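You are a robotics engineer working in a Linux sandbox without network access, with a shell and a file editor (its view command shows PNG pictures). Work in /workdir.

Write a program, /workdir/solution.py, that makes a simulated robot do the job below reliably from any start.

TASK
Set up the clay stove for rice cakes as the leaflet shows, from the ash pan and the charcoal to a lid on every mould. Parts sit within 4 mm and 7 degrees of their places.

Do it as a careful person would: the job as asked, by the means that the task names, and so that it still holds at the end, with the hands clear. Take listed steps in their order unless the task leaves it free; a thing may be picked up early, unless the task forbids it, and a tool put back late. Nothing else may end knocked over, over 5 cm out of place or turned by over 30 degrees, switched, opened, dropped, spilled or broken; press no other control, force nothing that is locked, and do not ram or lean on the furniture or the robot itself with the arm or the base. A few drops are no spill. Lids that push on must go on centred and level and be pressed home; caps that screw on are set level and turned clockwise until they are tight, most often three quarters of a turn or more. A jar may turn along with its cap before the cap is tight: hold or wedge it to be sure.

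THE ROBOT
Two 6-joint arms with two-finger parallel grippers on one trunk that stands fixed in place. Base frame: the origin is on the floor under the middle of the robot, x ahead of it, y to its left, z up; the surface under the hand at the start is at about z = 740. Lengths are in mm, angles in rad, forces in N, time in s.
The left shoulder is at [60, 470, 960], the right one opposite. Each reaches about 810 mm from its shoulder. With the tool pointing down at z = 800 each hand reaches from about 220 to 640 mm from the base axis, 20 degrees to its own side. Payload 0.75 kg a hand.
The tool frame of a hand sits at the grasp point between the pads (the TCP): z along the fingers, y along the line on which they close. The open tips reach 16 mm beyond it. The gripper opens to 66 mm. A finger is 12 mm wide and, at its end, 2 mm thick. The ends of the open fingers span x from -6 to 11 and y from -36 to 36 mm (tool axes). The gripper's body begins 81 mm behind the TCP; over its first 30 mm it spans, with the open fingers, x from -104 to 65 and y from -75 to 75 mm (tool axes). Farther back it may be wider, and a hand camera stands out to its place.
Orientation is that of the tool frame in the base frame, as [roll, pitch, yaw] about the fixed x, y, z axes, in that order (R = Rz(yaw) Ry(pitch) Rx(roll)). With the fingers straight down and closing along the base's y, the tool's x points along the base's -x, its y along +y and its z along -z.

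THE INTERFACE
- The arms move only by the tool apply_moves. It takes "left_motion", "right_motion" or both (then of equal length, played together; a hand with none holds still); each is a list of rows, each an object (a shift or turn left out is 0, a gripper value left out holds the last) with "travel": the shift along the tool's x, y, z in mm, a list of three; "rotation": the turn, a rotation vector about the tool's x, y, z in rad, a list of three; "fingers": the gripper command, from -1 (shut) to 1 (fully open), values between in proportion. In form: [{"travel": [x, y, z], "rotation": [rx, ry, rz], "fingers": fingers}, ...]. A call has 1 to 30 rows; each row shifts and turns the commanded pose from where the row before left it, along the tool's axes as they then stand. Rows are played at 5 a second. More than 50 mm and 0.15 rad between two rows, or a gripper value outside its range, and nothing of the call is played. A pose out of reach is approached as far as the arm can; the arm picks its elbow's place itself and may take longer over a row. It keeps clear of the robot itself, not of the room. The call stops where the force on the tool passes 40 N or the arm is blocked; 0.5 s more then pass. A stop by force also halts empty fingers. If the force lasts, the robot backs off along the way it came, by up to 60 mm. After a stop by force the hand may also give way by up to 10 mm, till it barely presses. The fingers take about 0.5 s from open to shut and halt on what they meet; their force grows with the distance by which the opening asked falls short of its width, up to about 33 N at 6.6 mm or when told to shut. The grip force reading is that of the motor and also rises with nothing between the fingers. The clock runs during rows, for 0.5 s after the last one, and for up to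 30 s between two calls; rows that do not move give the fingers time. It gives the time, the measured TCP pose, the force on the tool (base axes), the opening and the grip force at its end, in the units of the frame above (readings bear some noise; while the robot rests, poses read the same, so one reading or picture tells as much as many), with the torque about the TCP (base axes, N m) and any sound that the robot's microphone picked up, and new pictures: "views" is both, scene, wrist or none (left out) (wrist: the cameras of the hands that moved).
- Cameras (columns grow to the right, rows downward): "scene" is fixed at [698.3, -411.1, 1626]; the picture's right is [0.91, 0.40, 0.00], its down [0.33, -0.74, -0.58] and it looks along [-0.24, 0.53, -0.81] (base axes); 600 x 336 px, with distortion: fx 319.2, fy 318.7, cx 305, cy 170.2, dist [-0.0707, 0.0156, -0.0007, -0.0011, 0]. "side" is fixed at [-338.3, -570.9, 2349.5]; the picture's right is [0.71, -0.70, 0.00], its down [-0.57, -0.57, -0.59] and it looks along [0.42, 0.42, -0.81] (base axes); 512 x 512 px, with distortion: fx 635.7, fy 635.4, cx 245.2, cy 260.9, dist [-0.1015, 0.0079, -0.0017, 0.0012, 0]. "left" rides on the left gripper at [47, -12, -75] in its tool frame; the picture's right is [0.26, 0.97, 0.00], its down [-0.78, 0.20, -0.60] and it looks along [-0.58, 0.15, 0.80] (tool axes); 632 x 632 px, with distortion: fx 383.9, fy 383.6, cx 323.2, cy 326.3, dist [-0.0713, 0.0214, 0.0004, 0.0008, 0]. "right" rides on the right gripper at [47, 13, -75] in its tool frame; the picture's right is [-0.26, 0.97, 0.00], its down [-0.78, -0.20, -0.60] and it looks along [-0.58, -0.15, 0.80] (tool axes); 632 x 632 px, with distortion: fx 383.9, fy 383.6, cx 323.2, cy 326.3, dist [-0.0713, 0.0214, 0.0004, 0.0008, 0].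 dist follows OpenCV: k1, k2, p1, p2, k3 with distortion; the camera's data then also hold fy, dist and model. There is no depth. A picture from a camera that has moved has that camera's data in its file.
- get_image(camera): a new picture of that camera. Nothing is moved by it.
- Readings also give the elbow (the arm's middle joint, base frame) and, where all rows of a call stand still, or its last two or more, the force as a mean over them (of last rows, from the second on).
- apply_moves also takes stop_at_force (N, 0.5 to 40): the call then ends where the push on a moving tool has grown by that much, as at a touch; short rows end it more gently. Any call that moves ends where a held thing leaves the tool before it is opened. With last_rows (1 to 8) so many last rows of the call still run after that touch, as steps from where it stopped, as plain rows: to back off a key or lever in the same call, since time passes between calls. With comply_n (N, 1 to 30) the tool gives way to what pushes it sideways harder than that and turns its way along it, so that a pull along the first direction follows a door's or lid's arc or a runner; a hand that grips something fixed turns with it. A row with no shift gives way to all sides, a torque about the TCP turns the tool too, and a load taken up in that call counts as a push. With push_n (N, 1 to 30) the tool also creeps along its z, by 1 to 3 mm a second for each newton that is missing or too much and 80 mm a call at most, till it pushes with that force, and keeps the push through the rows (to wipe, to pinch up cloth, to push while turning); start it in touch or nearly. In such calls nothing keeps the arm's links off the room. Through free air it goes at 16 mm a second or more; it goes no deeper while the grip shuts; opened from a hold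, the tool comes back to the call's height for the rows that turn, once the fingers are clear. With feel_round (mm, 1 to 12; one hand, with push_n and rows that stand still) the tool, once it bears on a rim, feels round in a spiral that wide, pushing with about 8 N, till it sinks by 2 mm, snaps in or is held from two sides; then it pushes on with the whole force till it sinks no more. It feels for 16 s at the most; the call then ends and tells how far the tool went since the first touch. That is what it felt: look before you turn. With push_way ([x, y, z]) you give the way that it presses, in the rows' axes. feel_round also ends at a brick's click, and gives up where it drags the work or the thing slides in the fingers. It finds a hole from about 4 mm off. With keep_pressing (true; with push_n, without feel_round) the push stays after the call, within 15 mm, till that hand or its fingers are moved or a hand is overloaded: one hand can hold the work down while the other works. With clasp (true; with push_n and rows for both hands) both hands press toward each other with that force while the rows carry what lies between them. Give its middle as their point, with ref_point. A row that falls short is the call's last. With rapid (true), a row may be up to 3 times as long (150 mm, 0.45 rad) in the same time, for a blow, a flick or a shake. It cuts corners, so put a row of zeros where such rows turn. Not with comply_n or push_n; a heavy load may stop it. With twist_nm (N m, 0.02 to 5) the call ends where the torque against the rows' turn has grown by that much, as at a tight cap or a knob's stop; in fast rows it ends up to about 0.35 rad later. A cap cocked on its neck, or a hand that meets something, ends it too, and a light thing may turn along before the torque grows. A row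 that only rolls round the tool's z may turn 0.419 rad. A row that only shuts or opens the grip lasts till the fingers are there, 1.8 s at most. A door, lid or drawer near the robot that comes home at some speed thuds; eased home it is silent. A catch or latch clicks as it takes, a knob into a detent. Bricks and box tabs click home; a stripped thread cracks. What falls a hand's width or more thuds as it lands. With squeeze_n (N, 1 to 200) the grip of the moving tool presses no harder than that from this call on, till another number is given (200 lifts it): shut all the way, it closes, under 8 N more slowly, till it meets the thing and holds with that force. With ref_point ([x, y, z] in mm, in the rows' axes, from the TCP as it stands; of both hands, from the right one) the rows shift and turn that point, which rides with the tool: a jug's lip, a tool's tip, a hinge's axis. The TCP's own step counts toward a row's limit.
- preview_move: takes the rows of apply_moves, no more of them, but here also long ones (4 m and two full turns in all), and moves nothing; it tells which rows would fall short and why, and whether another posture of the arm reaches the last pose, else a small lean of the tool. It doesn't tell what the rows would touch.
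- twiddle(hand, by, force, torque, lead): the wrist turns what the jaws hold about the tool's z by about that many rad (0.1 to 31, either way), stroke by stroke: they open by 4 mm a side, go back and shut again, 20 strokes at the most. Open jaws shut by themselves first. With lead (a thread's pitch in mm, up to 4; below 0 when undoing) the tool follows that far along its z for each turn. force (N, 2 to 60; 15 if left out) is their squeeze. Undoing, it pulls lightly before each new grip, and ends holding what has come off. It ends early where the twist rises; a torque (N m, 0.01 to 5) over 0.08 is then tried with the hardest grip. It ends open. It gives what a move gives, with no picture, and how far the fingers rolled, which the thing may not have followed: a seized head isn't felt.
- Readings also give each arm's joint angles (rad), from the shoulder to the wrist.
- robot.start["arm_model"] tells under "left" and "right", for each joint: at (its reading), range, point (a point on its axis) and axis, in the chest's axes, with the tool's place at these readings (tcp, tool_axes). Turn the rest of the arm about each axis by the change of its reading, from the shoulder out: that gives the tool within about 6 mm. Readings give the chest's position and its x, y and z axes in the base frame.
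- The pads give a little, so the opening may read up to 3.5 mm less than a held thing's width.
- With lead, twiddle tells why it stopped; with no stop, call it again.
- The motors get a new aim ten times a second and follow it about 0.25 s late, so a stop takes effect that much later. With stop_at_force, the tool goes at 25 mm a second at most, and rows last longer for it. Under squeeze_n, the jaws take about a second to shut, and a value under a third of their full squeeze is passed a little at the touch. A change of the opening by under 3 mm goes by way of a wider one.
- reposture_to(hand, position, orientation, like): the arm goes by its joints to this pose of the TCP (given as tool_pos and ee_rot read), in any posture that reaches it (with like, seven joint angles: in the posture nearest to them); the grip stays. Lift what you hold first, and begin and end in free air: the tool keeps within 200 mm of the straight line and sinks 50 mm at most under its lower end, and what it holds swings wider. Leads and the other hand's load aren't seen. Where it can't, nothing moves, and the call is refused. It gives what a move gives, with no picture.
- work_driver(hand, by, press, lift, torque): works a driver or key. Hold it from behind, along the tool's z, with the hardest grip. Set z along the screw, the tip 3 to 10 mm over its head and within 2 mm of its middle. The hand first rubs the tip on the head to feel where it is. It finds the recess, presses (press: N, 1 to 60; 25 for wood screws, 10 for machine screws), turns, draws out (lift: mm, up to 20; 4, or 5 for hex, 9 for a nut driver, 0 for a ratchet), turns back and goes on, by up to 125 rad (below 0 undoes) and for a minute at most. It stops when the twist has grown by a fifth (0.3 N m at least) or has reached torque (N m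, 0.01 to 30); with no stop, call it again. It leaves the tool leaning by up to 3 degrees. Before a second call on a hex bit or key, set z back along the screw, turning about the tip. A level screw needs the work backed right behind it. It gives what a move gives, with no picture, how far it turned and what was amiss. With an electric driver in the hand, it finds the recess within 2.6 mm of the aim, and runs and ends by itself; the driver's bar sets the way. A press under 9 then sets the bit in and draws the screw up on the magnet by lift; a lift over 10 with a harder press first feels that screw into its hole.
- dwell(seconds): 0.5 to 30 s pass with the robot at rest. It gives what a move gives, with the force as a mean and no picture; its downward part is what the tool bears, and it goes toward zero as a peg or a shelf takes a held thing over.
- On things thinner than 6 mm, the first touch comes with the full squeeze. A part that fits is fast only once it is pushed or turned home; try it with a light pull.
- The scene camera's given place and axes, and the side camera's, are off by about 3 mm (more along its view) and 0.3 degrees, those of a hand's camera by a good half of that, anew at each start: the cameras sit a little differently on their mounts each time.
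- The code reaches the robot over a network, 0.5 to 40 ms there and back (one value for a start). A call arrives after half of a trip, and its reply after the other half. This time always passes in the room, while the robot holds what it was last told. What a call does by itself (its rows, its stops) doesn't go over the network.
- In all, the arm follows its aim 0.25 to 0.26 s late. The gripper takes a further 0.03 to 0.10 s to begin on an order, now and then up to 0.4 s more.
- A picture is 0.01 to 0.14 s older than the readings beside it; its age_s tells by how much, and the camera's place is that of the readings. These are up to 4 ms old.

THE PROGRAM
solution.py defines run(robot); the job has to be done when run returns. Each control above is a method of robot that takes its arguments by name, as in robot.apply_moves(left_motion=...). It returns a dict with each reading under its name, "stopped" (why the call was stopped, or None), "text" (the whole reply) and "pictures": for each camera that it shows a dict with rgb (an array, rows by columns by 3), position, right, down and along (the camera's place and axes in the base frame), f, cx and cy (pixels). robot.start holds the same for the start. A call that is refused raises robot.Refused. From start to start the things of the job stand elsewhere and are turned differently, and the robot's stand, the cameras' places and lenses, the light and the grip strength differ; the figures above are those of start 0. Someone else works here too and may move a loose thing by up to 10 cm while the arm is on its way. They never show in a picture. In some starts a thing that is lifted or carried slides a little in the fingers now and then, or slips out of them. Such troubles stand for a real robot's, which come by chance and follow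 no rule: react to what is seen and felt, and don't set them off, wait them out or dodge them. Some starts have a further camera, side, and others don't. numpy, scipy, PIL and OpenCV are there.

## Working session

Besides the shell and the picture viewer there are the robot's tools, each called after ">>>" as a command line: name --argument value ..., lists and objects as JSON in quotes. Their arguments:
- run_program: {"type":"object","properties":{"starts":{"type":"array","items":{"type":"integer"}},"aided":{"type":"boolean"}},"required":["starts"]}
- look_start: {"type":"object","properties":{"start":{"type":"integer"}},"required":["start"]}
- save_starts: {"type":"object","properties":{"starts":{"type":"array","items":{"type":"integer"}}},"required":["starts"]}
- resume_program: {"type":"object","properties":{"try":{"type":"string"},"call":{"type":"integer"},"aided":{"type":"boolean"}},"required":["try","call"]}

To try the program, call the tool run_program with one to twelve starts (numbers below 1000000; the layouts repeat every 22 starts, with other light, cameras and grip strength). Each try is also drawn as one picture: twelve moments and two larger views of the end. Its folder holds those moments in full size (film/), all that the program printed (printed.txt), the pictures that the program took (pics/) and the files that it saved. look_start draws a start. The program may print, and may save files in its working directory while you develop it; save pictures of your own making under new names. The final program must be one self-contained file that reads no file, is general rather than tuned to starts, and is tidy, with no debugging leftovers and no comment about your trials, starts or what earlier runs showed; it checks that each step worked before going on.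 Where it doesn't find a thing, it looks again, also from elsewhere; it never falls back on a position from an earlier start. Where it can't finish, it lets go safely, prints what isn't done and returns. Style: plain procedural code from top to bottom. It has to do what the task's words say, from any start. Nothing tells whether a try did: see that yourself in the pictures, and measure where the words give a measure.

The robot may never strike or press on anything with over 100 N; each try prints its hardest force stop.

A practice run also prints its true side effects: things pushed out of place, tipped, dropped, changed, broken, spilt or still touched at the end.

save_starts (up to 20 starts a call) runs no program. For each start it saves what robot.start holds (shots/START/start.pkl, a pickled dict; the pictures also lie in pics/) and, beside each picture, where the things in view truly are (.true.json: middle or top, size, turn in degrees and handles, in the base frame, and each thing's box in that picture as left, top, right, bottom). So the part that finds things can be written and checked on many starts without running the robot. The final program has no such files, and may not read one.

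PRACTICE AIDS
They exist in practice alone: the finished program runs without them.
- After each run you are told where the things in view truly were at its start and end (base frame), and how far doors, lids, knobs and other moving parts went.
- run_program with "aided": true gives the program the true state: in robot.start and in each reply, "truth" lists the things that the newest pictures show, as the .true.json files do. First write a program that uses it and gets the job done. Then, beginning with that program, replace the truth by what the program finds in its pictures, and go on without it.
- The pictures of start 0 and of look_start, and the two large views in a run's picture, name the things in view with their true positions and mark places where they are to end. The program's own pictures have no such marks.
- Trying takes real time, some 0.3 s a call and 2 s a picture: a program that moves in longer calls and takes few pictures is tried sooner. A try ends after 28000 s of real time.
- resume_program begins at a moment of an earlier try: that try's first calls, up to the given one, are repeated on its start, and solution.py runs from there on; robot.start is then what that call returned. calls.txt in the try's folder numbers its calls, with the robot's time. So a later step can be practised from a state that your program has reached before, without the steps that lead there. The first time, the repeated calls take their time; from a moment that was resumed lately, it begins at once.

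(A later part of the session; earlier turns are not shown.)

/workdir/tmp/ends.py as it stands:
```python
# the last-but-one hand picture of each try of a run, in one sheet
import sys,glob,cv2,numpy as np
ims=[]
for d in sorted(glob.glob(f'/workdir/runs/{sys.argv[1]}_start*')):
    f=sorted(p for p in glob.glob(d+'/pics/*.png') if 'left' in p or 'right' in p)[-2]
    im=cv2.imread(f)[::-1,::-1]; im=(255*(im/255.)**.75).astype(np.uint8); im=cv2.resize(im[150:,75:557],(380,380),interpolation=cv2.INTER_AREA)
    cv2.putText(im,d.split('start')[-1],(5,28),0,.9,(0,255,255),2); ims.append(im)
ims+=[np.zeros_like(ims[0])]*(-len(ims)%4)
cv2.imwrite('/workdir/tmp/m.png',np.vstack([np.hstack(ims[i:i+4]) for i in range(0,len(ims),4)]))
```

View /workdir/tmp/m.png

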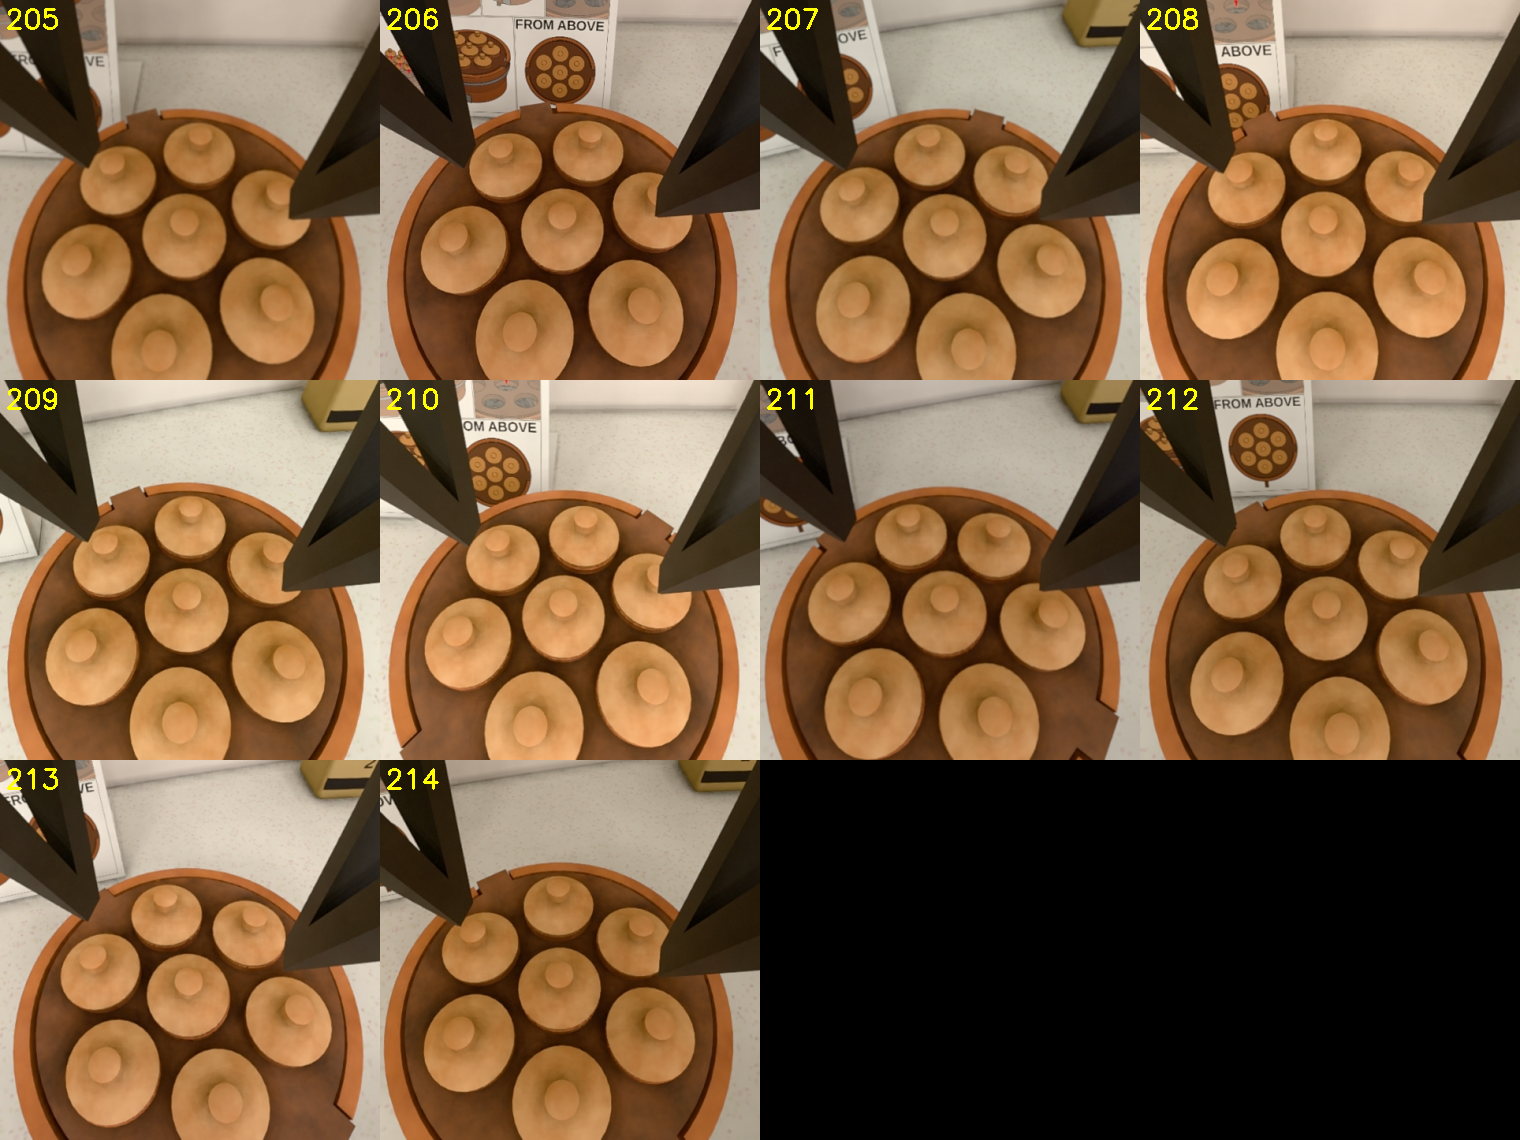

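View /workdir/runs/041_start205/film.png

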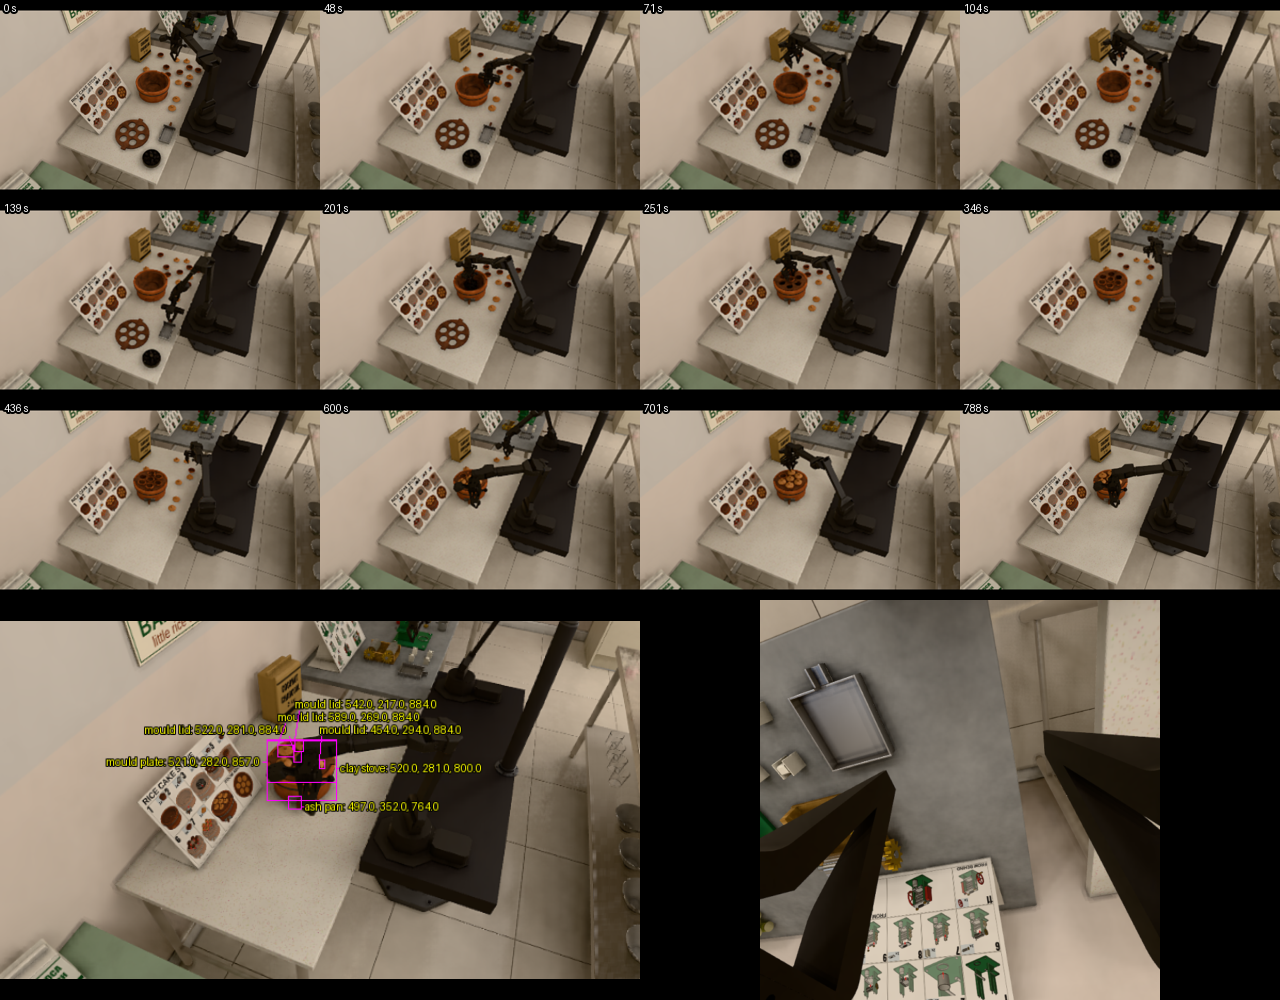

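>>> run_program --starts '[215,216,217,218,219,220,221,222,223,224,225,226]'

```text
start 215: the program ran to its end; ended at 643 s after 365 calls; force stops 0; side effects: none; picture: runs/042_start215/film.png
truly, at the start (base frame, mm): clay stove middle [481.0, 348.0, 800.0], turned -88.0 degrees; ash pan middle [272.0, 505.0, 756.0], turned -12.0 degrees; charcoal basket middle [298.0, 726.0, 768.0], turned -6.0 degrees; mould plate middle [496.0, 688.0, 745.0], turned 89.0 degrees; clay mould middle [284.0, 253.0, 751.0], turned 119.0 degrees; mould lid middle [264.0, -22.0, 757.0], turned -76.0 degrees; clay mould middle [580.0, 110.0, 751.0], turned 91.0 degrees; mould lid middle [268.0, -134.0, 757.0], turned 179.0 degrees; clay mould middle [357.0, 32.0, 751.0], turned -90.0 degrees; mould lid middle [249.0, 138.0, 757.0], turned -24.0 degrees; clay mould middle [498.0, 126.0, 751.0], turned -100.0 degrees; mould lid middle [381.0, -159.0, 757.0], turned -5.0 degrees; clay mould middle [612.0, -116.0, 751.0], turned 83.0 degrees; mould lid middle [345.0, 142.0, 757.0], turned 132.0 degrees; clay mould middle [514.0, -12.0, 751.0], turned -127.0 degrees; mould lid middle [729.0, 241.0, 757.0], turned 35.0 degrees
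truly, at the end (base frame, mm): clay stove middle [485.0, 361.0, 800.0], turned -144.0 degrees; ash pan middle [442.0, 421.0, 764.0], turned -144.0 degrees; charcoal basket middle [484.0, 360.0, 812.0], turned -89.0 degrees; mould plate middle [486.0, 360.0, 857.0], turned 36.0 degrees; clay mould middle [485.0, 361.0, 861.0], turned 148.0 degrees; mould lid middle [418.0, 353.0, 884.0], turned -25.0 degrees; clay mould middle [417.0, 353.0, 861.0], turned 142.0 degrees; mould lid middle [459.0, 298.0, 884.0], turned -114.0 degrees; clay mould middle [513.0, 423.0, 861.0], turned -9.0 degrees; mould lid middle [513.0, 423.0, 884.0], turned 12.0 degrees; clay mould middle [446.0, 415.0, 861.0], turned -79.0 degrees; mould lid middle [526.0, 304.0, 884.0], turned 38.0 degrees; clay mould middle [554.0, 368.0, 861.0], turned -180.0 degrees; mould lid middle [446.0, 416.0, 884.0], turned 168.0 degrees; clay mould middle [458.0, 298.0, 861.0], turned -165.0 degrees; mould lid middle [554.0, 368.0, 884.0], turned 104.0 degrees
the left arm was stopped: stopped in row 5 (left hand): the held thing left the tool; the commanded pose is now the measured one
The stove is set up.

start 216: the program ran to its end; ended at 783 s after 433 calls; force stops 0; side effects: none; picture: runs/042_start216/film.png
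truly, at the start (base frame, mm): clay stove middle [554.0, 141.0, 800.0], turned -90.0 degrees; ash pan middle [316.0, 418.0, 756.0], turned -4.0 degrees; charcoal basket middle [383.0, 660.0, 768.0], turned -154.0 degrees; mould plate middle [532.0, 449.0, 745.0], turned 176.0 degrees; clay mould middle [306.0, 144.0, 751.0], turned 28.0 degrees; mould lid middle [301.0, -47.0, 757.0], turned -27.0 degrees; clay mould middle [305.0, -351.0, 751.0], turned 18.0 degrees; mould lid middle [435.0, -55.0, 757.0], turned -25.0 degrees; clay mould middle [391.0, -204.0, 751.0], turned 96.0 degrees; mould lid middle [302.0, -180.0, 757.0], turned -116.0 degrees; clay mould middle [570.0, -119.0, 751.0], turned 158.0 degrees; mould lid middle [677.0, -139.0, 757.0], turned -141.0 degrees; clay mould middle [484.0, -178.0, 751.0], turned -104.0 degrees; mould lid middle [578.0, -33.0, 757.0], turned -85.0 degrees; clay mould middle [612.0, -289.0, 751.0], turned 10.0 degrees; mould lid middle [587.0, -206.0, 757.0], turned -90.0 degrees
truly, at the end (base frame, mm): clay stove middle [554.0, 141.0, 800.0], turned -90.0 degrees; ash pan middle [479.0, 141.0, 764.0], turned -89.0 degrees; charcoal basket middle [554.0, 142.0, 812.0], turned 146.0 degrees; mould plate middle [554.0, 141.0, 857.0], turned 90.0 degrees; clay mould middle [555.0, 141.0, 861.0], turned 14.0 degrees; mould lid middle [590.0, 81.0, 884.0], turned 4.0 degrees; clay mould middle [520.0, 200.0, 861.0], turned 108.0 degrees; mould lid middle [621.0, 140.0, 884.0], turned -10.0 degrees; clay mould middle [588.0, 82.0, 861.0], turned 172.0 degrees; mould lid middle [589.0, 199.0, 884.0], turned -73.0 degrees; clay mould middle [589.0, 200.0, 861.0], turned -172.0 degrees; mould lid middle [520.0, 81.0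, 884.0], turned -31.0 degrees; clay mould middle [621.0, 141.0, 861.0], turned -14.0 degrees; mould lid middle [519.0, 199.0, 884.0], turned -6.0 degrees; clay mould middle [520.0, 81.0, 861.0], turned 56.0 degrees; mould lid middle [486.0, 141.0, 884.0], turned -60.0 degrees
The stove is set up.

start 217: the program ran to its end; ended at 771 s after 465 calls; force stops 0; side effects: none; picture: runs/042_start217/film.png
truly, at the start (base frame, mm): clay stove middle [495.0, 219.0, 800.0], turned -94.0 degrees; ash pan middle [317.0, 455.0, 756.0], turned 9.0 degrees; charcoal basket middle [288.0, 648.0, 768.0], turned 119.0 degrees; mould plate middle [504.0, 542.0, 745.0], turned -91.0 degrees; clay mould middle [295.0, 199.0, 751.0], turned -32.0 degrees; mould lid middle [450.0, -161.0, 757.0], turned -78.0 degrees; clay mould middle [298.0, -267.0, 751.0], turned -4.0 degrees; mould lid middle [370.0, 32.0, 757.0], turned -91.0 degrees; clay mould middle [373.0, -49.0, 751.0], turned -94.0 degrees; mould lid middle [348.0, -169.0, 757.0], turned -80.0 degrees; clay mould middle [279.0, 84.0, 751.0], turned 115.0 degrees; mould lid middle [457.0, 5.0, 757.0], turned -103.0 degrees; clay mould middle [260.0, -139.0, 751.0], turned -30.0 degrees; mould lid middle [561.0, 24.0, 757.0], turned -60.0 degrees; clay mould middle [602.0, -94.0, 751.0], turned 163.0 degrees; mould lid middle [616.0, -290.0, 757.0], turned 164.0 degrees
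truly, at the end (base frame, mm): clay stove middle [498.0, 260.0, 800.0], turned -146.0 degrees; ash pan middle [457.0, 322.0, 764.0], turned -146.0 degrees; charcoal basket middle [498.0, 260.0, 812.0], turned 49.0 degrees; mould plate middle [498.0, 260.0, 857.0], turned -146.0 degrees; clay mould middle [498.0, 260.0, 861.0], turned 63.0 degrees; mould lid middle [536.0, 203.0, 884.0], turned -14.0 degrees; clay mould middle [469.0, 199.0, 861.0], turned -44.0 degrees; mould lid middle [498.0, 259.0, 884.0], turned -57.0 degrees; clay mould middle [459.0, 317.0, 861.0], turned -58.0 degrees; mould lid middle [468.0, 198.0, 884.0], turned -48.0 degrees; clay mould middle [528.0, 320.0, 861.0], turned -166.0 degrees; mould lid middle [460.0, 317.0, 884.0], turned -83.0 degrees; clay mould middle [431.0, 257.0, 861.0], turned 82.0 degrees; mould lid middle [431.0, 255.0, 884.0], turned -46.0 degrees; clay mould middle [536.0, 203.0, 861.0], turned -109.0 degrees; mould lid middle [565.0, 265.0, 884.0], turned -147.0 degrees
The stove is set up.

start 218: the program ran to its end; ended at 851 s after 499 calls; force stops 0; side effects: none; picture: runs/042_start218/film.png
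truly, at the start (base frame, mm): clay stove middle [474.0, 229.0, 800.0], turned -86.0 degrees; ash pan middle [259.0, 434.0, 756.0], turned -19.0 degrees; charcoal basket middle [279.0, 622.0, 768.0], turned 117.0 degrees; mould plate middle [490.0, 546.0, 745.0], turned -92.0 degrees; clay mould middle [263.0, 263.0, 751.0], turned -30.0 degrees; mould lid middle [479.0, -288.0, 757.0], turned -52.0 degrees; clay mould middle [284.0, -127.0, 751.0], turned 67.0 degrees; mould lid middle [453.0, 35.0, 757.0], turned -74.0 degrees; clay mould middle [485.0, -119.0, 751.0], turned 13.0 degrees; mould lid middle [262.0, -233.0, 757.0], turned -60.0 degrees; clay mould middle [277.0, 119.0, 751.0], turned -8.0 degrees; mould lid middle [369.0, 9.0, 757.0], turned -82.0 degrees; clay mould middle [632.0, -183.0, 751.0], turned -127.0 degrees; mould lid middle [388.0, -149.0, 757.0], turned 142.0 degrees; clay mould middle [560.0, 20.0, 751.0], turned 65.0 degrees; mould lid middle [674.0, 77.0, 757.0], turned -103.0 degrees
truly, at the end (base frame, mm): clay stove middle [471.0, 274.0, 800.0], turned -152.0 degrees; ash pan middle [435.0, 339.0, 764.0], turned -152.0 degrees; charcoal basket middle [471.0, 272.0, 812.0], turned 70.0 degrees; mould plate middle [471.0, 272.0, 857.0], turned -152.0 degrees; clay mould middle [470.0, 274.0, 861.0], turned 83.0 degrees; mould lid middle [541.0, 271.0, 884.0], turned 22.0 degrees; clay mould middle [439.0, 332.0, 861.0], turned -78.0 degrees; mould lid middle [440.0, 333.0, 884.0], turned -46.0 degrees; clay mould middle [434.0, 215.0, 861.0], turned 11.0 degrees; mould lid middle [504.0, 214.0, 884.0], turned -17.0 degrees; clay mould middle [507.0, 331.0, 861.0], turned 65.0 degrees; mould lid middle [507.0, 331.0, 884.0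], turned -35.0 degrees; clay mould middle [540.0, 271.0, 861.0], turned -89.0 degrees; mould lid middle [403.0, 275.0, 884.0], turned -172.0 degrees; clay mould middle [403.0, 275.0, 861.0], turned 112.0 degrees; mould lid middle [433.0, 215.0, 884.0], turned -162.0 degrees
the plate slipped out of the fingers
the left arm was stopped: stopped in row 5 (left hand): the held thing left the tool; the commanded pose is now the measured one
The stove is set up.

start 219: the program ran to its end; ended at 697 s after 412 calls; force stops 0; side effects: none; picture: runs/042_start219/film.png
truly, at the start (base frame, mm): clay stove middle [436.0, 341.0, 800.0], turned -90.0 degrees; ash pan middle [239.0, 452.0, 756.0], turned 180.0 degrees; charcoal basket middle [308.0, 822.0, 768.0], turned 78.0 degrees; mould plate middle [480.0, 610.0, 745.0], turned -90.0 degrees; clay mould middle [261.0, 160.0, 751.0], turned -108.0 degrees; mould lid middle [247.0, 291.0, 757.0], turned 146.0 degrees; clay mould middle [275.0, -61.0, 751.0], turned -94.0 degrees; mould lid middle [361.0, 144.0, 757.0], turned 25.0 degrees; clay mould middle [421.0, -183.0, 751.0], turned 21.0 degrees; mould lid middle [292.0, 26.0, 757.0], turned -110.0 degrees; clay mould middle [674.0, 149.0, 751.0], turned 30.0 degrees; mould lid middle [440.0, 23.0, 757.0], turned -87.0 degrees; clay mould middle [522.0, -10.0, 751.0], turned -92.0 degrees; mould lid middle [660.0, 252.0, 757.0], turned -82.0 degrees; clay mould middle [527.0, -166.0, 751.0], turned 27.0 degrees; mould lid middle [552.0, 166.0, 757.0], turned 97.0 degrees
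truly, at the end (base frame, mm): clay stove middle [443.0, 338.0, 800.0], turned -165.0 degrees; ash pan middle [424.0, 410.0, 764.0], turned -164.0 degrees; charcoal basket middle [442.0, 338.0, 812.0], turned 4.0 degrees; mould plate middle [444.0, 337.0, 857.0], turned -164.0 degrees; clay mould middle [444.0, 338.0, 861.0], turned -77.0 degrees; mould lid middle [443.0, 338.0, 884.0], turned -93.0 degrees; clay mould middle [492.0, 386.0, 861.0], turned -33.0 degrees; mould lid middle [492.0, 386.0, 884.0], turned 86.0 degrees; clay mould middle [462.0, 272.0, 861.0], turned 91.0 degrees; mould lid middle [425.0, 404.0, 884.0], turned -66.0 degrees; clay mould middle [396.0, 289.0, 861.0], turned 51.0 degrees; mould lid middle [461.0, 272.0, 884.0], turned -71.0 degrees; clay mould middle [378.0, 355.0, 861.0], turned -47.0 degrees; mould lid middle [510.0, 321.0, 884.0], turned -82.0 degrees; clay mould middle [510.0, 322.0, 861.0], turned 104.0 degrees; mould lid middle [395.0, 290.0, 884.0], turned 106.0 degrees
The stove is set up.

start 220: the program ran to its end; ended at 760 s after 475 calls; force stops 0; side effects: none; picture: runs/042_start220/film.png
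truly, at the start (base frame, mm): clay stove middle [486.0, 277.0, 800.0], turned -85.0 degrees; ash pan middle [273.0, 493.0, 756.0], turned -6.0 degrees; charcoal basket middle [261.0, 692.0, 768.0], turned 138.0 degrees; mould plate middle [492.0, 609.0, 745.0], turned -77.0 degrees; clay mould middle [270.0, 266.0, 751.0], turned -61.0 degrees; mould lid middle [258.0, -22.0, 757.0], turned -52.0 degrees; clay mould middle [278.0, -109.0, 751.0], turned -95.0 degrees; mould lid middle [260.0, 166.0, 757.0], turned -103.0 degrees; clay mould middle [346.0, -4.0, 751.0], turned -86.0 degrees; mould lid middle [399.0, -139.0, 757.0], turned -101.0 degrees; clay mould middle [360.0, 84.0, 751.0], turned -92.0 degrees; mould lid middle [313.0, -196.0, 757.0], turned -81.0 degrees; clay mould middle [479.0, -47.0, 751.0], turned -42.0 degrees; mould lid middle [514.0, 69.0, 757.0], turned -90.0 degrees; clay mould middle [635.0, -81.0, 751.0], turned -171.0 degrees; mould lid middle [529.0, -198.0, 757.0], turned 41.0 degrees
truly, at the end (base frame, mm): clay stove middle [490.0, 299.0, 800.0], turned -156.0 degrees; ash pan middle [461.0, 368.0, 764.0], turned -156.0 degrees; charcoal basket middle [490.0, 300.0, 812.0], turned 71.0 degrees; mould plate middle [490.0, 300.0, 857.0], turned -156.0 degrees; clay mould middle [491.0, 300.0, 861.0], turned -37.0 degrees; mould lid middle [462.0, 361.0, 884.0], turned -28.0 degrees; clay mould middle [423.0, 306.0, 861.0], turned 18.0 degrees; mould lid middle [490.0, 300.0, 884.0], turned -64.0 degrees; clay mould middle [463.0, 361.0, 861.0], turned -50.0 degrees; mould lid middle [450.0, 244.0, 884.0], turned -56.0 degrees; clay mould middle [529.0, 356.0, 861.0], turned -39.0 degrees; mould lid middle [518.0, 238.0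, 884.0], turned -28.0 degrees; clay mould middle [449.0, 245.0, 861.0], turned -90.0 degrees; mould lid middle [424.0, 306.0, 884.0], turned -65.0 degrees; clay mould middle [557.0, 293.0, 861.0], turned -92.0 degrees; mould lid middle [558.0, 293.0, 884.0], turned 134.0 degrees
the left arm was stopped: stopped in row 9 (left hand): the held thing left the tool; the commanded pose is now the measured one
The stove is set up.

start 221: the program ran to its end; ended at 863 s after 481 calls; force stops 0; side effects: none; picture: runs/042_start221/film.png
truly, at the start (base frame, mm): clay stove middle [467.0, 16.0, 800.0], turned 92.0 degrees; ash pan middle [272.0, 227.0, 756.0], turned 1.0 degrees; charcoal basket middle [269.0, 510.0, 768.0], turned -78.0 degrees; mould plate middle [494.0, 368.0, 745.0], turned 74.0 degrees; clay mould middle [242.0, -152.0, 751.0], turned 28.0 degrees; mould lid middle [260.0, -241.0, 757.0], turned -179.0 degrees; clay mould middle [271.0, -360.0, 751.0], turned -8.0 degrees; mould lid middle [444.0, -186.0, 757.0], turned 7.0 degrees; clay mould middle [340.0, -161.0, 751.0], turned 90.0 degrees; mould lid middle [318.0, -509.0, 757.0], turned 25.0 degrees; clay mould middle [453.0, -284.0, 751.0], turned 127.0 degrees; mould lid middle [541.0, -458.0, 757.0], turned 80.0 degrees; clay mould middle [716.0, -219.0, 751.0], turned 87.0 degrees; mould lid middle [531.0, -180.0, 757.0], turned -98.0 degrees; clay mould middle [627.0, -269.0, 751.0], turned -101.0 degrees; mould lid middle [450.0, -383.0, 757.0], turned -31.0 degrees
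truly, at the end (base frame, mm): clay stove middle [458.0, 53.0, 800.0], turned 166.0 degrees; ash pan middle [478.0, 125.0, 764.0], turned 166.0 degrees; charcoal basket middle [458.0, 54.0, 812.0], turned -63.0 degrees; mould plate middle [458.0, 53.0, 857.0], turned 166.0 degrees; clay mould middle [459.0, 52.0, 861.0], turned -75.0 degrees; mould lid middle [392.0, 35.0, 884.0], turned 137.0 degrees; clay mould middle [441.0, -14.0, 861.0], turned -37.0 degrees; mould lid middle [507.0, 5.0, 884.0], turned 53.0 degrees; clay mould middle [392.0, 35.0, 861.0], turned 106.0 degrees; mould lid middle [441.0, -13.0, 884.0], turned 27.0 degrees; clay mould middle [524.0, 72.0, 861.0], turned -111.0 degrees; mould lid middle [409.0, 101.0, 884.0], turned 101.0 degrees; clay mould middle [409.0, 100.0, 861.0], turned 93.0 degrees; mould lid middle [525.0, 71.0, 884.0], turned 55.0 degrees; clay mould middle [476.0, 118.0, 861.0], turned -9.0 degrees; mould lid middle [476.0, 120.0, 884.0], turned 150.0 degrees
the fingers missed the mould
the mould is not where it was seen
The stove is set up.

start 222: the program ran to its end; ended at 787 s after 483 calls; force stops 0; side effects: none; picture: runs/042_start222/film.png
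truly, at the start (base frame, mm): clay stove middle [492.0, 215.0, 800.0], turned -95.0 degrees; ash pan middle [280.0, 388.0, 756.0], turned 6.0 degrees; charcoal basket middle [298.0, 718.0, 768.0], turned -2.0 degrees; mould plate middle [516.0, 522.0, 745.0], turned -88.0 degrees; clay mould middle [247.0, 102.0, 751.0], turned -93.0 degrees; mould lid middle [252.0, -83.0, 757.0], turned 26.0 degrees; clay mould middle [300.0, -262.0, 751.0], turned -7.0 degrees; mould lid middle [350.0, -27.0, 757.0], turned 145.0 degrees; clay mould middle [551.0, -218.0, 751.0], turned 150.0 degrees; mould lid middle [239.0, 20.0, 757.0], turned -84.0 degrees; clay mould middle [251.0, 243.0, 751.0], turned 11.0 degrees; mould lid middle [452.0, -96.0, 757.0], turned 27.0 degrees; clay mould middle [661.0, -113.0, 751.0], turned 76.0 degrees; mould lid middle [643.0, 17.0, 757.0], turned 39.0 degrees; clay mould middle [486.0, 15.0, 751.0], turned -110.0 degrees; mould lid middle [349.0, -151.0, 757.0], turned 52.0 degrees
truly, at the end (base frame, mm): clay stove middle [489.0, 253.0, 800.0], turned -43.0 degrees; ash pan middle [439.0, 198.0, 764.0], turned -43.0 degrees; charcoal basket middle [489.0, 253.0, 812.0], turned -76.0 degrees; mould plate middle [489.0, 253.0, 857.0], turned -44.0 degrees; clay mould middle [423.0, 269.0, 861.0], turned 44.0 degrees; mould lid middle [443.0, 204.0, 884.0], turned 88.0 degrees; clay mould middle [508.0, 187.0, 861.0], turned 36.0 degrees; mould lid middle [422.0, 268.0, 884.0], turned 177.0 degrees; clay mould middle [469.0, 318.0, 861.0], turned -133.0 degrees; mould lid middle [490.0, 252.0, 884.0], turned 52.0 degrees; clay mould middle [490.0, 253.0, 861.0], turned 13.0 degrees; mould lid middle [557.0, 236.0, 884.0], turned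 56.0 degrees; clay mould middle [537.0, 302.0, 861.0], turned 118.0 degrees; mould lid middle [537.0, 302.0, 884.0], turned 123.0 degrees; clay mould middle [444.0, 204.0, 861.0], turned -78.0 degrees; mould lid middle [508.0, 188.0, 884.0], turned 85.0 degrees
The stove is set up.

start 223: the program ran to its end; ended at 741 s after 451 calls; force stops 0; side effects: none; picture: runs/042_start223/film.png
truly, at the start (base frame, mm): clay stove middle [484.0, 375.0, 800.0], turned 87.0 degrees; ash pan middle [293.0, 634.0, 756.0], turned 8.0 degrees; charcoal basket middle [279.0, 886.0, 768.0], turned -154.0 degrees; mould plate middle [483.0, 667.0, 745.0], turned -88.0 degrees; clay mould middle [279.0, 281.0, 751.0], turned -164.0 degrees; mould lid middle [266.0, 45.0, 757.0], turned -121.0 degrees; clay mould middle [279.0, -92.0, 751.0], turned 87.0 degrees; mould lid middle [342.0, 188.0, 757.0], turned -67.0 degrees; clay mould middle [355.0, 68.0, 751.0], turned -91.0 degrees; mould lid middle [432.0, 74.0, 757.0], turned -86.0 degrees; clay mould middle [276.0, 396.0, 751.0], turned -70.0 degrees; mould lid middle [597.0, -141.0, 757.0], turned -56.0 degrees; clay mould middle [557.0, -19.0, 751.0], turned -85.0 degrees; mould lid middle [520.0, 175.0, 757.0], turned -87.0 degrees; clay mould middle [445.0, -17.0, 751.0], turned 158.0 degrees; mould lid middle [653.0, 91.0, 757.0], turned -141.0 degrees
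truly, at the end (base frame, mm): clay stove middle [478.0, 374.0, 800.0], turned -24.0 degrees; ash pan middle [447.0, 306.0, 764.0], turned -24.0 degrees; charcoal basket middle [476.0, 376.0, 812.0], turned 138.0 degrees; mould plate middle [477.0, 375.0, 857.0], turned 156.0 degrees; clay mould middle [545.0, 381.0, 861.0], turned -142.0 degrees; mould lid middle [505.0, 437.0, 884.0], turned -69.0 degrees; clay mould middle [437.0, 430.0, 861.0], turned 140.0 degrees; mould lid middle [479.0, 375.0, 884.0], turned -30.0 degrees; clay mould middle [506.0, 436.0, 861.0], turned -99.0 degrees; mould lid middle [438.0, 430.0, 884.0], turned -79.0 degrees; clay mould middle [478.0, 375.0, 861.0], turned 72.0 degrees; mould lid middle [517.0, 318.0, 884.0], turned 70.0 degrees; clay mould middle [450.0, 312.0, 861.0], turned -105.0 degrees; mould lid middle [411.0, 367.0, 884.0], turned -59.0 degrees; clay mould middle [409.0, 367.0, 861.0], turned -160.0 degrees; mould lid middle [450.0, 312.0, 884.0], turned 143.0 degrees
the fingers missed the mould
the mould is not where it was seen
The stove is set up.

start 224: the program ran to its end; ended at 970 s after 528 calls; force stops 1, the hardest at 40 N; side effects: none; picture: runs/042_start224/film.png
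truly, at the start (base frame, mm): clay stove middle [473.0, 170.0, 800.0], turned -87.0 degrees; ash pan middle [292.0, 444.0, 756.0], turned -1.0 degrees; charcoal basket middle [327.0, 664.0, 768.0], turned -171.0 degrees; mould plate middle [496.0, 447.0, 745.0], turned -90.0 degrees; clay mould middle [254.0, 129.0, 751.0], turned 96.0 degrees; mould lid middle [202.0, -126.0, 757.0], turned -155.0 degrees; clay mould middle [342.0, -112.0, 751.0], turned -6.0 degrees; mould lid middle [443.0, -20.0, 757.0], turned -100.0 degrees; clay mould middle [592.0, -313.0, 751.0], turned -12.0 degrees; mould lid middle [331.0, -29.0, 757.0], turned 12.0 degrees; clay mould middle [480.0, -98.0, 751.0], turned 0.0 degrees; mould lid middle [365.0, -203.0, 757.0], turned 164.0 degrees; clay mould middle [468.0, -200.0, 751.0], turned -161.0 degrees; mould lid middle [546.0, -17.0, 757.0], turned -78.0 degrees; clay mould middle [585.0, -201.0, 751.0], turned -91.0 degrees; mould lid middle [632.0, -119.0, 757.0], turned 115.0 degrees
truly, at the end (base frame, mm): clay stove middle [445.0, 176.0, 800.0], turned -161.0 degrees; ash pan middle [422.0, 247.0, 764.0], turned -161.0 degrees; charcoal basket middle [446.0, 176.0, 812.0], turned 115.0 degrees; mould plate middle [445.0, 176.0, 857.0], turned -161.0 degrees; clay mould middle [446.0, 177.0, 861.0], turned -171.0 degrees; mould lid middle [423.0, 241.0, 884.0], turned 113.0 degrees; clay mould middle [490.0, 227.0, 861.0], turned 61.0 degrees; mould lid middle [379.0, 188.0, 884.0], turned -69.0 degrees; clay mould middle [513.0, 161.0, 861.0], turned -71.0 degrees; mould lid middle [491.0, 228.0, 884.0], turned 46.0 degrees; clay mould middle [423.0, 241.0, 861.0], turned -102.0 degrees; mould lid middle [467.0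, 111.0, 884.0], turned -87.0 degrees; clay mould middle [401.0, 125.0, 861.0], turned -170.0 degrees; mould lid middle [400.0, 126.0, 884.0], turned -61.0 degrees; clay mould middle [468.0, 111.0, 861.0], turned -178.0 degrees; mould lid middle [513.0, 161.0, 884.0], turned -138.0 degrees
the fingers missed the mould
the mould is not where it was seen
the right arm was stopped: stopped in row 13 (right hand): the held thing left the tool; the commanded pose is now the measured one
the fingers landed on the lid
the fingers landed on the lid
The stove is set up.

start 225: the program ran to its end; ended at 655 s after 394 calls; force stops 0; side effects: none; picture: runs/042_start225/film.png
truly, at the start (base frame, mm): clay stove middle [536.0, 385.0, 800.0], turned -90.0 degrees; ash pan middle [359.0, 624.0, 756.0], turned 17.0 degrees; charcoal basket middle [366.0, 860.0, 768.0], turned -94.0 degrees; mould plate middle [562.0, 714.0, 745.0], turned 87.0 degrees; clay mould middle [290.0, 272.0, 751.0], turned 45.0 degrees; mould lid middle [316.0, 115.0, 757.0], turned 113.0 degrees; clay mould middle [433.0, -17.0, 751.0], turned -159.0 degrees; mould lid middle [377.0, 203.0, 757.0], turned -94.0 degrees; clay mould middle [635.0, -116.0, 751.0], turned -38.0 degrees; mould lid middle [334.0, -2.0, 757.0], turned -110.0 degrees; clay mould middle [540.0, 177.0, 751.0], turned -70.0 degrees; mould lid middle [548.0, 82.0, 757.0], turned -101.0 degrees; clay mould middle [650.0, 104.0, 751.0], turned -142.0 degrees; mould lid middle [715.0, 259.0, 757.0], turned 170.0 degrees; clay mould middle [580.0, -27.0, 751.0], turned 103.0 degrees; mould lid middle [380.0, -142.0, 757.0], turned 52.0 degrees
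truly, at the end (base frame, mm): clay stove middle [536.0, 421.0, 800.0], turned -139.0 degrees; ash pan middle [488.0, 478.0, 764.0], turned -139.0 degrees; charcoal basket middle [535.0, 421.0, 812.0], turned -157.0 degrees; mould plate middle [535.0, 421.0, 857.0], turned 41.0 degrees; clay mould middle [535.0, 421.0, 861.0], turned 86.0 degrees; mould lid middle [491.0, 472.0, 884.0], turned 169.0 degrees; clay mould middle [468.0, 407.0, 861.0], turned -87.0 degrees; mould lid middle [557.0, 486.0, 884.0], turned -53.0 degrees; clay mould middle [602.0, 433.0, 861.0], turned -14.0 degrees; mould lid middle [468.0, 407.0, 884.0], turned -53.0 degrees; clay mould middle [490.0, 471.0, 861.0], turned -44.0 degrees; mould lid middle [513.0, 356.0, 884.0], turned -79.0 degrees; clay mould middle [513.0, 356.0, 861.0], turned -103.0 degrees; mould lid middle [582.0, 369.0, 884.0], turned 178.0 degrees; clay mould middle [580.0, 369.0, 861.0], turned 161.0 degrees; mould lid middle [603.0, 433.0, 884.0], turned 111.0 degrees
The stove is set up.

start 226: the program ran to its end; ended at 779 s after 423 calls; force stops 0; side effects: none; picture: runs/042_start226/film.png
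truly, at the start (base frame, mm): clay stove middle [457.0, 249.0, 800.0], turned 179.0 degrees; ash pan middle [260.0, 439.0, 756.0], turned 5.0 degrees; charcoal basket middle [274.0, 726.0, 768.0], turned 97.0 degrees; mould plate middle [480.0, 598.0, 745.0], turned -82.0 degrees; clay mould middle [270.0, 173.0, 751.0], turned 98.0 degrees; mould lid middle [271.0, -255.0, 757.0], turned -73.0 degrees; clay mould middle [487.0, -224.0, 751.0], turned 168.0 degrees; mould lid middle [356.0, 32.0, 757.0], turned 128.0 degrees; clay mould middle [265.0, -115.0, 751.0], turned 127.0 degrees; mould lid middle [355.0, -79.0, 757.0], turned -86.0 degrees; clay mould middle [256.0, 15.0, 751.0], turned -152.0 degrees; mould lid middle [467.0, -15.0, 757.0], turned -89.0 degrees; clay mould middle [475.0, -105.0, 751.0], turned 32.0 degrees; mould lid middle [574.0, 67.0, 757.0], turned -84.0 degrees; clay mould middle [611.0, -22.0, 751.0], turned 6.0 degrees; mould lid middle [577.0, -194.0, 757.0], turned 60.0 degrees
truly, at the end (base frame, mm): clay stove middle [455.0, 288.0, 800.0], turned 178.0 degrees; ash pan middle [458.0, 362.0, 764.0], turned 179.0 degrees; charcoal basket middle [454.0, 287.0, 812.0], turned 36.0 degrees; mould plate middle [454.0, 288.0, 857.0], turned 178.0 degrees; clay mould middle [454.0, 289.0, 861.0], turned 141.0 degrees; mould lid middle [452.0, 220.0, 884.0], turned -30.0 degrees; clay mould middle [512.0, 251.0, 861.0], turned 77.0 degrees; mould lid middle [514.0, 320.0, 884.0], turned 171.0 degrees; clay mould middle [457.0, 356.0, 861.0], turned 171.0 degrees; mould lid middle [458.0, 357.0, 884.0], turned -42.0 degrees; clay mould middle [513.0, 320.0, 861.0], turned -138.0 degrees; mould lid middle [397.0, 323.0, 884.0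], turned -61.0 degrees; clay mould middle [397.0, 324.0, 861.0], turned -59.0 degrees; mould lid middle [394.0, 256.0, 884.0], turned -71.0 degrees; clay mould middle [452.0, 220.0, 861.0], turned -139.0 degrees; mould lid middle [511.0, 252.0, 884.0], turned 133.0 degrees
The stove is set up.
```

```bash
cd /workdir; cmp solution.py tmp/solution_041.py && echo same; cd tmp; cat meas.py; python ends.py 042; python meas.py <<'EOF'
215 485 361 -144 442 421 -144 484 360 486 360 36 485 361 418 353 417 353 459 298 513 423 513 423 446 415 526 304 554 368 446 416 458 298 554 368
216 554 141 -90 479 141 -89 554 142 554 141 90 555 141 590 81 520 200 621 140 588 82 589 199 589 200 520 81 621 141 519 199 520 81 486 141
217 498 260 -146 457 322 -146 498 260 498 260 -146 498 260 536 203 469 199 498 259 459 317 468 198 528 320 460 317 431 257 431 255 536 203 565 265
218 471 274 -152 435 339 -152 471 272 471 272 -152 470 274 541 271 439 332 440 333 434 215 504 214 507 331 507 331 540 271 403 275 403 275 433 215
219 443 338 -165 424 410 -164 442 338 444 337 -164 444 338 443 338 492 386 492 386 462 272 425 404 396 289 461 272 378 355 510 321 510 322 395 290
220 490 299 -156 461 368 -156 490 300 490 300 -156 491 300 462 361 423 306 490 300 463 361 450 244 529 356 518 238 449 245 424 306 557 293 558 293
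221 458 53 166 478 125 166 458 54 458 53 166 459 52 392 35 441 -14 507 5 392 35 441 -13 524 72 409 101 409 100 525 71 476 118 476 120
222 489 253 -43 439 198 -43 489 253 489 253 -44 423 269 443 204 508 187 422 268 469 318 490 252 490 253 557 236 537 302 537 302 444 204 508 188
223 478 374 -24 447 306 -24 476 376 477 375 156 545 381 505 437 437 430 479 375 506 436 438 430 478 375 517 318 450 312 411 367 409 367 450 312
224 445 176 -161 422 247 -161 446 176 445 176 -161 446 177 423 241 490 227 379 188 513 161 491 228 423 241 467 111 401 125 400 126 468 111 513 161
225 536 421 -139 488 478 -139 535 421 535 421 41 535 421 491 472 468 407 557 486 602 433 468 407 490 471 513 356 513 356 582 369 580 369 603 433
226 455 288 178 458 362 179 454 287 454 288 178 454 289 452 220 512 251 514 320 457 356 458 357 513 320 397 323 397 324 394 256 452 220 511 252
EOF
```

```text
same
# distances from the ideal places, from the end truth as told: stove x y yaw; pan x y yaw; basket x y; plate x y yaw; then the small parts
import numpy as np,sys
for line in sys.stdin:
    if not line.strip(): continue
    n,*v=line.split(); v=np.array(v,float); c=v[:2]; a=np.radians(v[2]); R=np.array([[np.cos(a),np.sin(a)],[-np.sin(a),np.cos(a)]])
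    H=np.array([[0,0]]+[67.8*np.array([np.cos(x),np.sin(x)]) for x in np.radians(30+60*np.arange(6))])
    P=(v[11:].reshape(-1,2)-c)@R.T; e=np.linalg.norm(P[:,None]-H,axis=2)
    print(n,'pan %.1f/%d'%(np.linalg.norm(R@(v[3:5]-c)-[0,-74.3]),v[5]-v[2]),'basket %.1f'%np.linalg.norm(v[6:8]-c),'plate %.1f/%d'%(np.linalg.norm(v[8:10]-c),(v[10]-v[2]+90)%180-90),'moulds %.1f'%e.min(1)[0::2].max(),'lids %.1f'%e.min(1)[1::2].max(),'holes',len(set(e.argmin(1)[0::2])),len(set(e.argmin(1)[1::2])))
215 pan 0.7/0 basket 1.4 plate 1.4/0 moulds 1.6 lids 2.4 holes 6 6
216 pan 0.7/1 basket 1.0 plate 0.0/0 moulds 1.3 lids 2.5 holes 6 6
217 pan 0.7/0 basket 0.0 plate 0.0/0 moulds 1.8 lids 1.1 holes 6 6
218 pan 1.3/0 basket 2.0 plate 2.0/0 moulds 1.9 lids 2.6 holes 6 6
219 pan 0.3/1 basket 1.0 plate 1.4/1 moulds 2.2 lids 1.6 holes 6 6
220 pan 1.7/0 basket 1.0 plate 1.0/0 moulds 2.3 lids 1.4 holes 6 6
221 pan 2.0/0 basket 1.0 plate 0.0/0 moulds 1.8 lids 2.0 holes 6 6
222 pan 0.9/0 basket 0.0 plate 0.0/-1 moulds 1.9 lids 2.6 holes 6 6
223 pan 0.8/0 basket 2.8 plate 1.4/0 moulds 1.6 lids 1.4 holes 6 6
224 pan 1.4/0 basket 1.0 plate 0.0/0 moulds 2.5 lids 2.5 holes 6 6
225 pan 1.2/0 basket 1.0 plate 1.0/0 moulds 1.9 lids 1.8 holes 6 6
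226 pan 0.5/1 basket 1.4 plate 1.0/0 moulds 1.9 lids 1.5 holes 6 6
```

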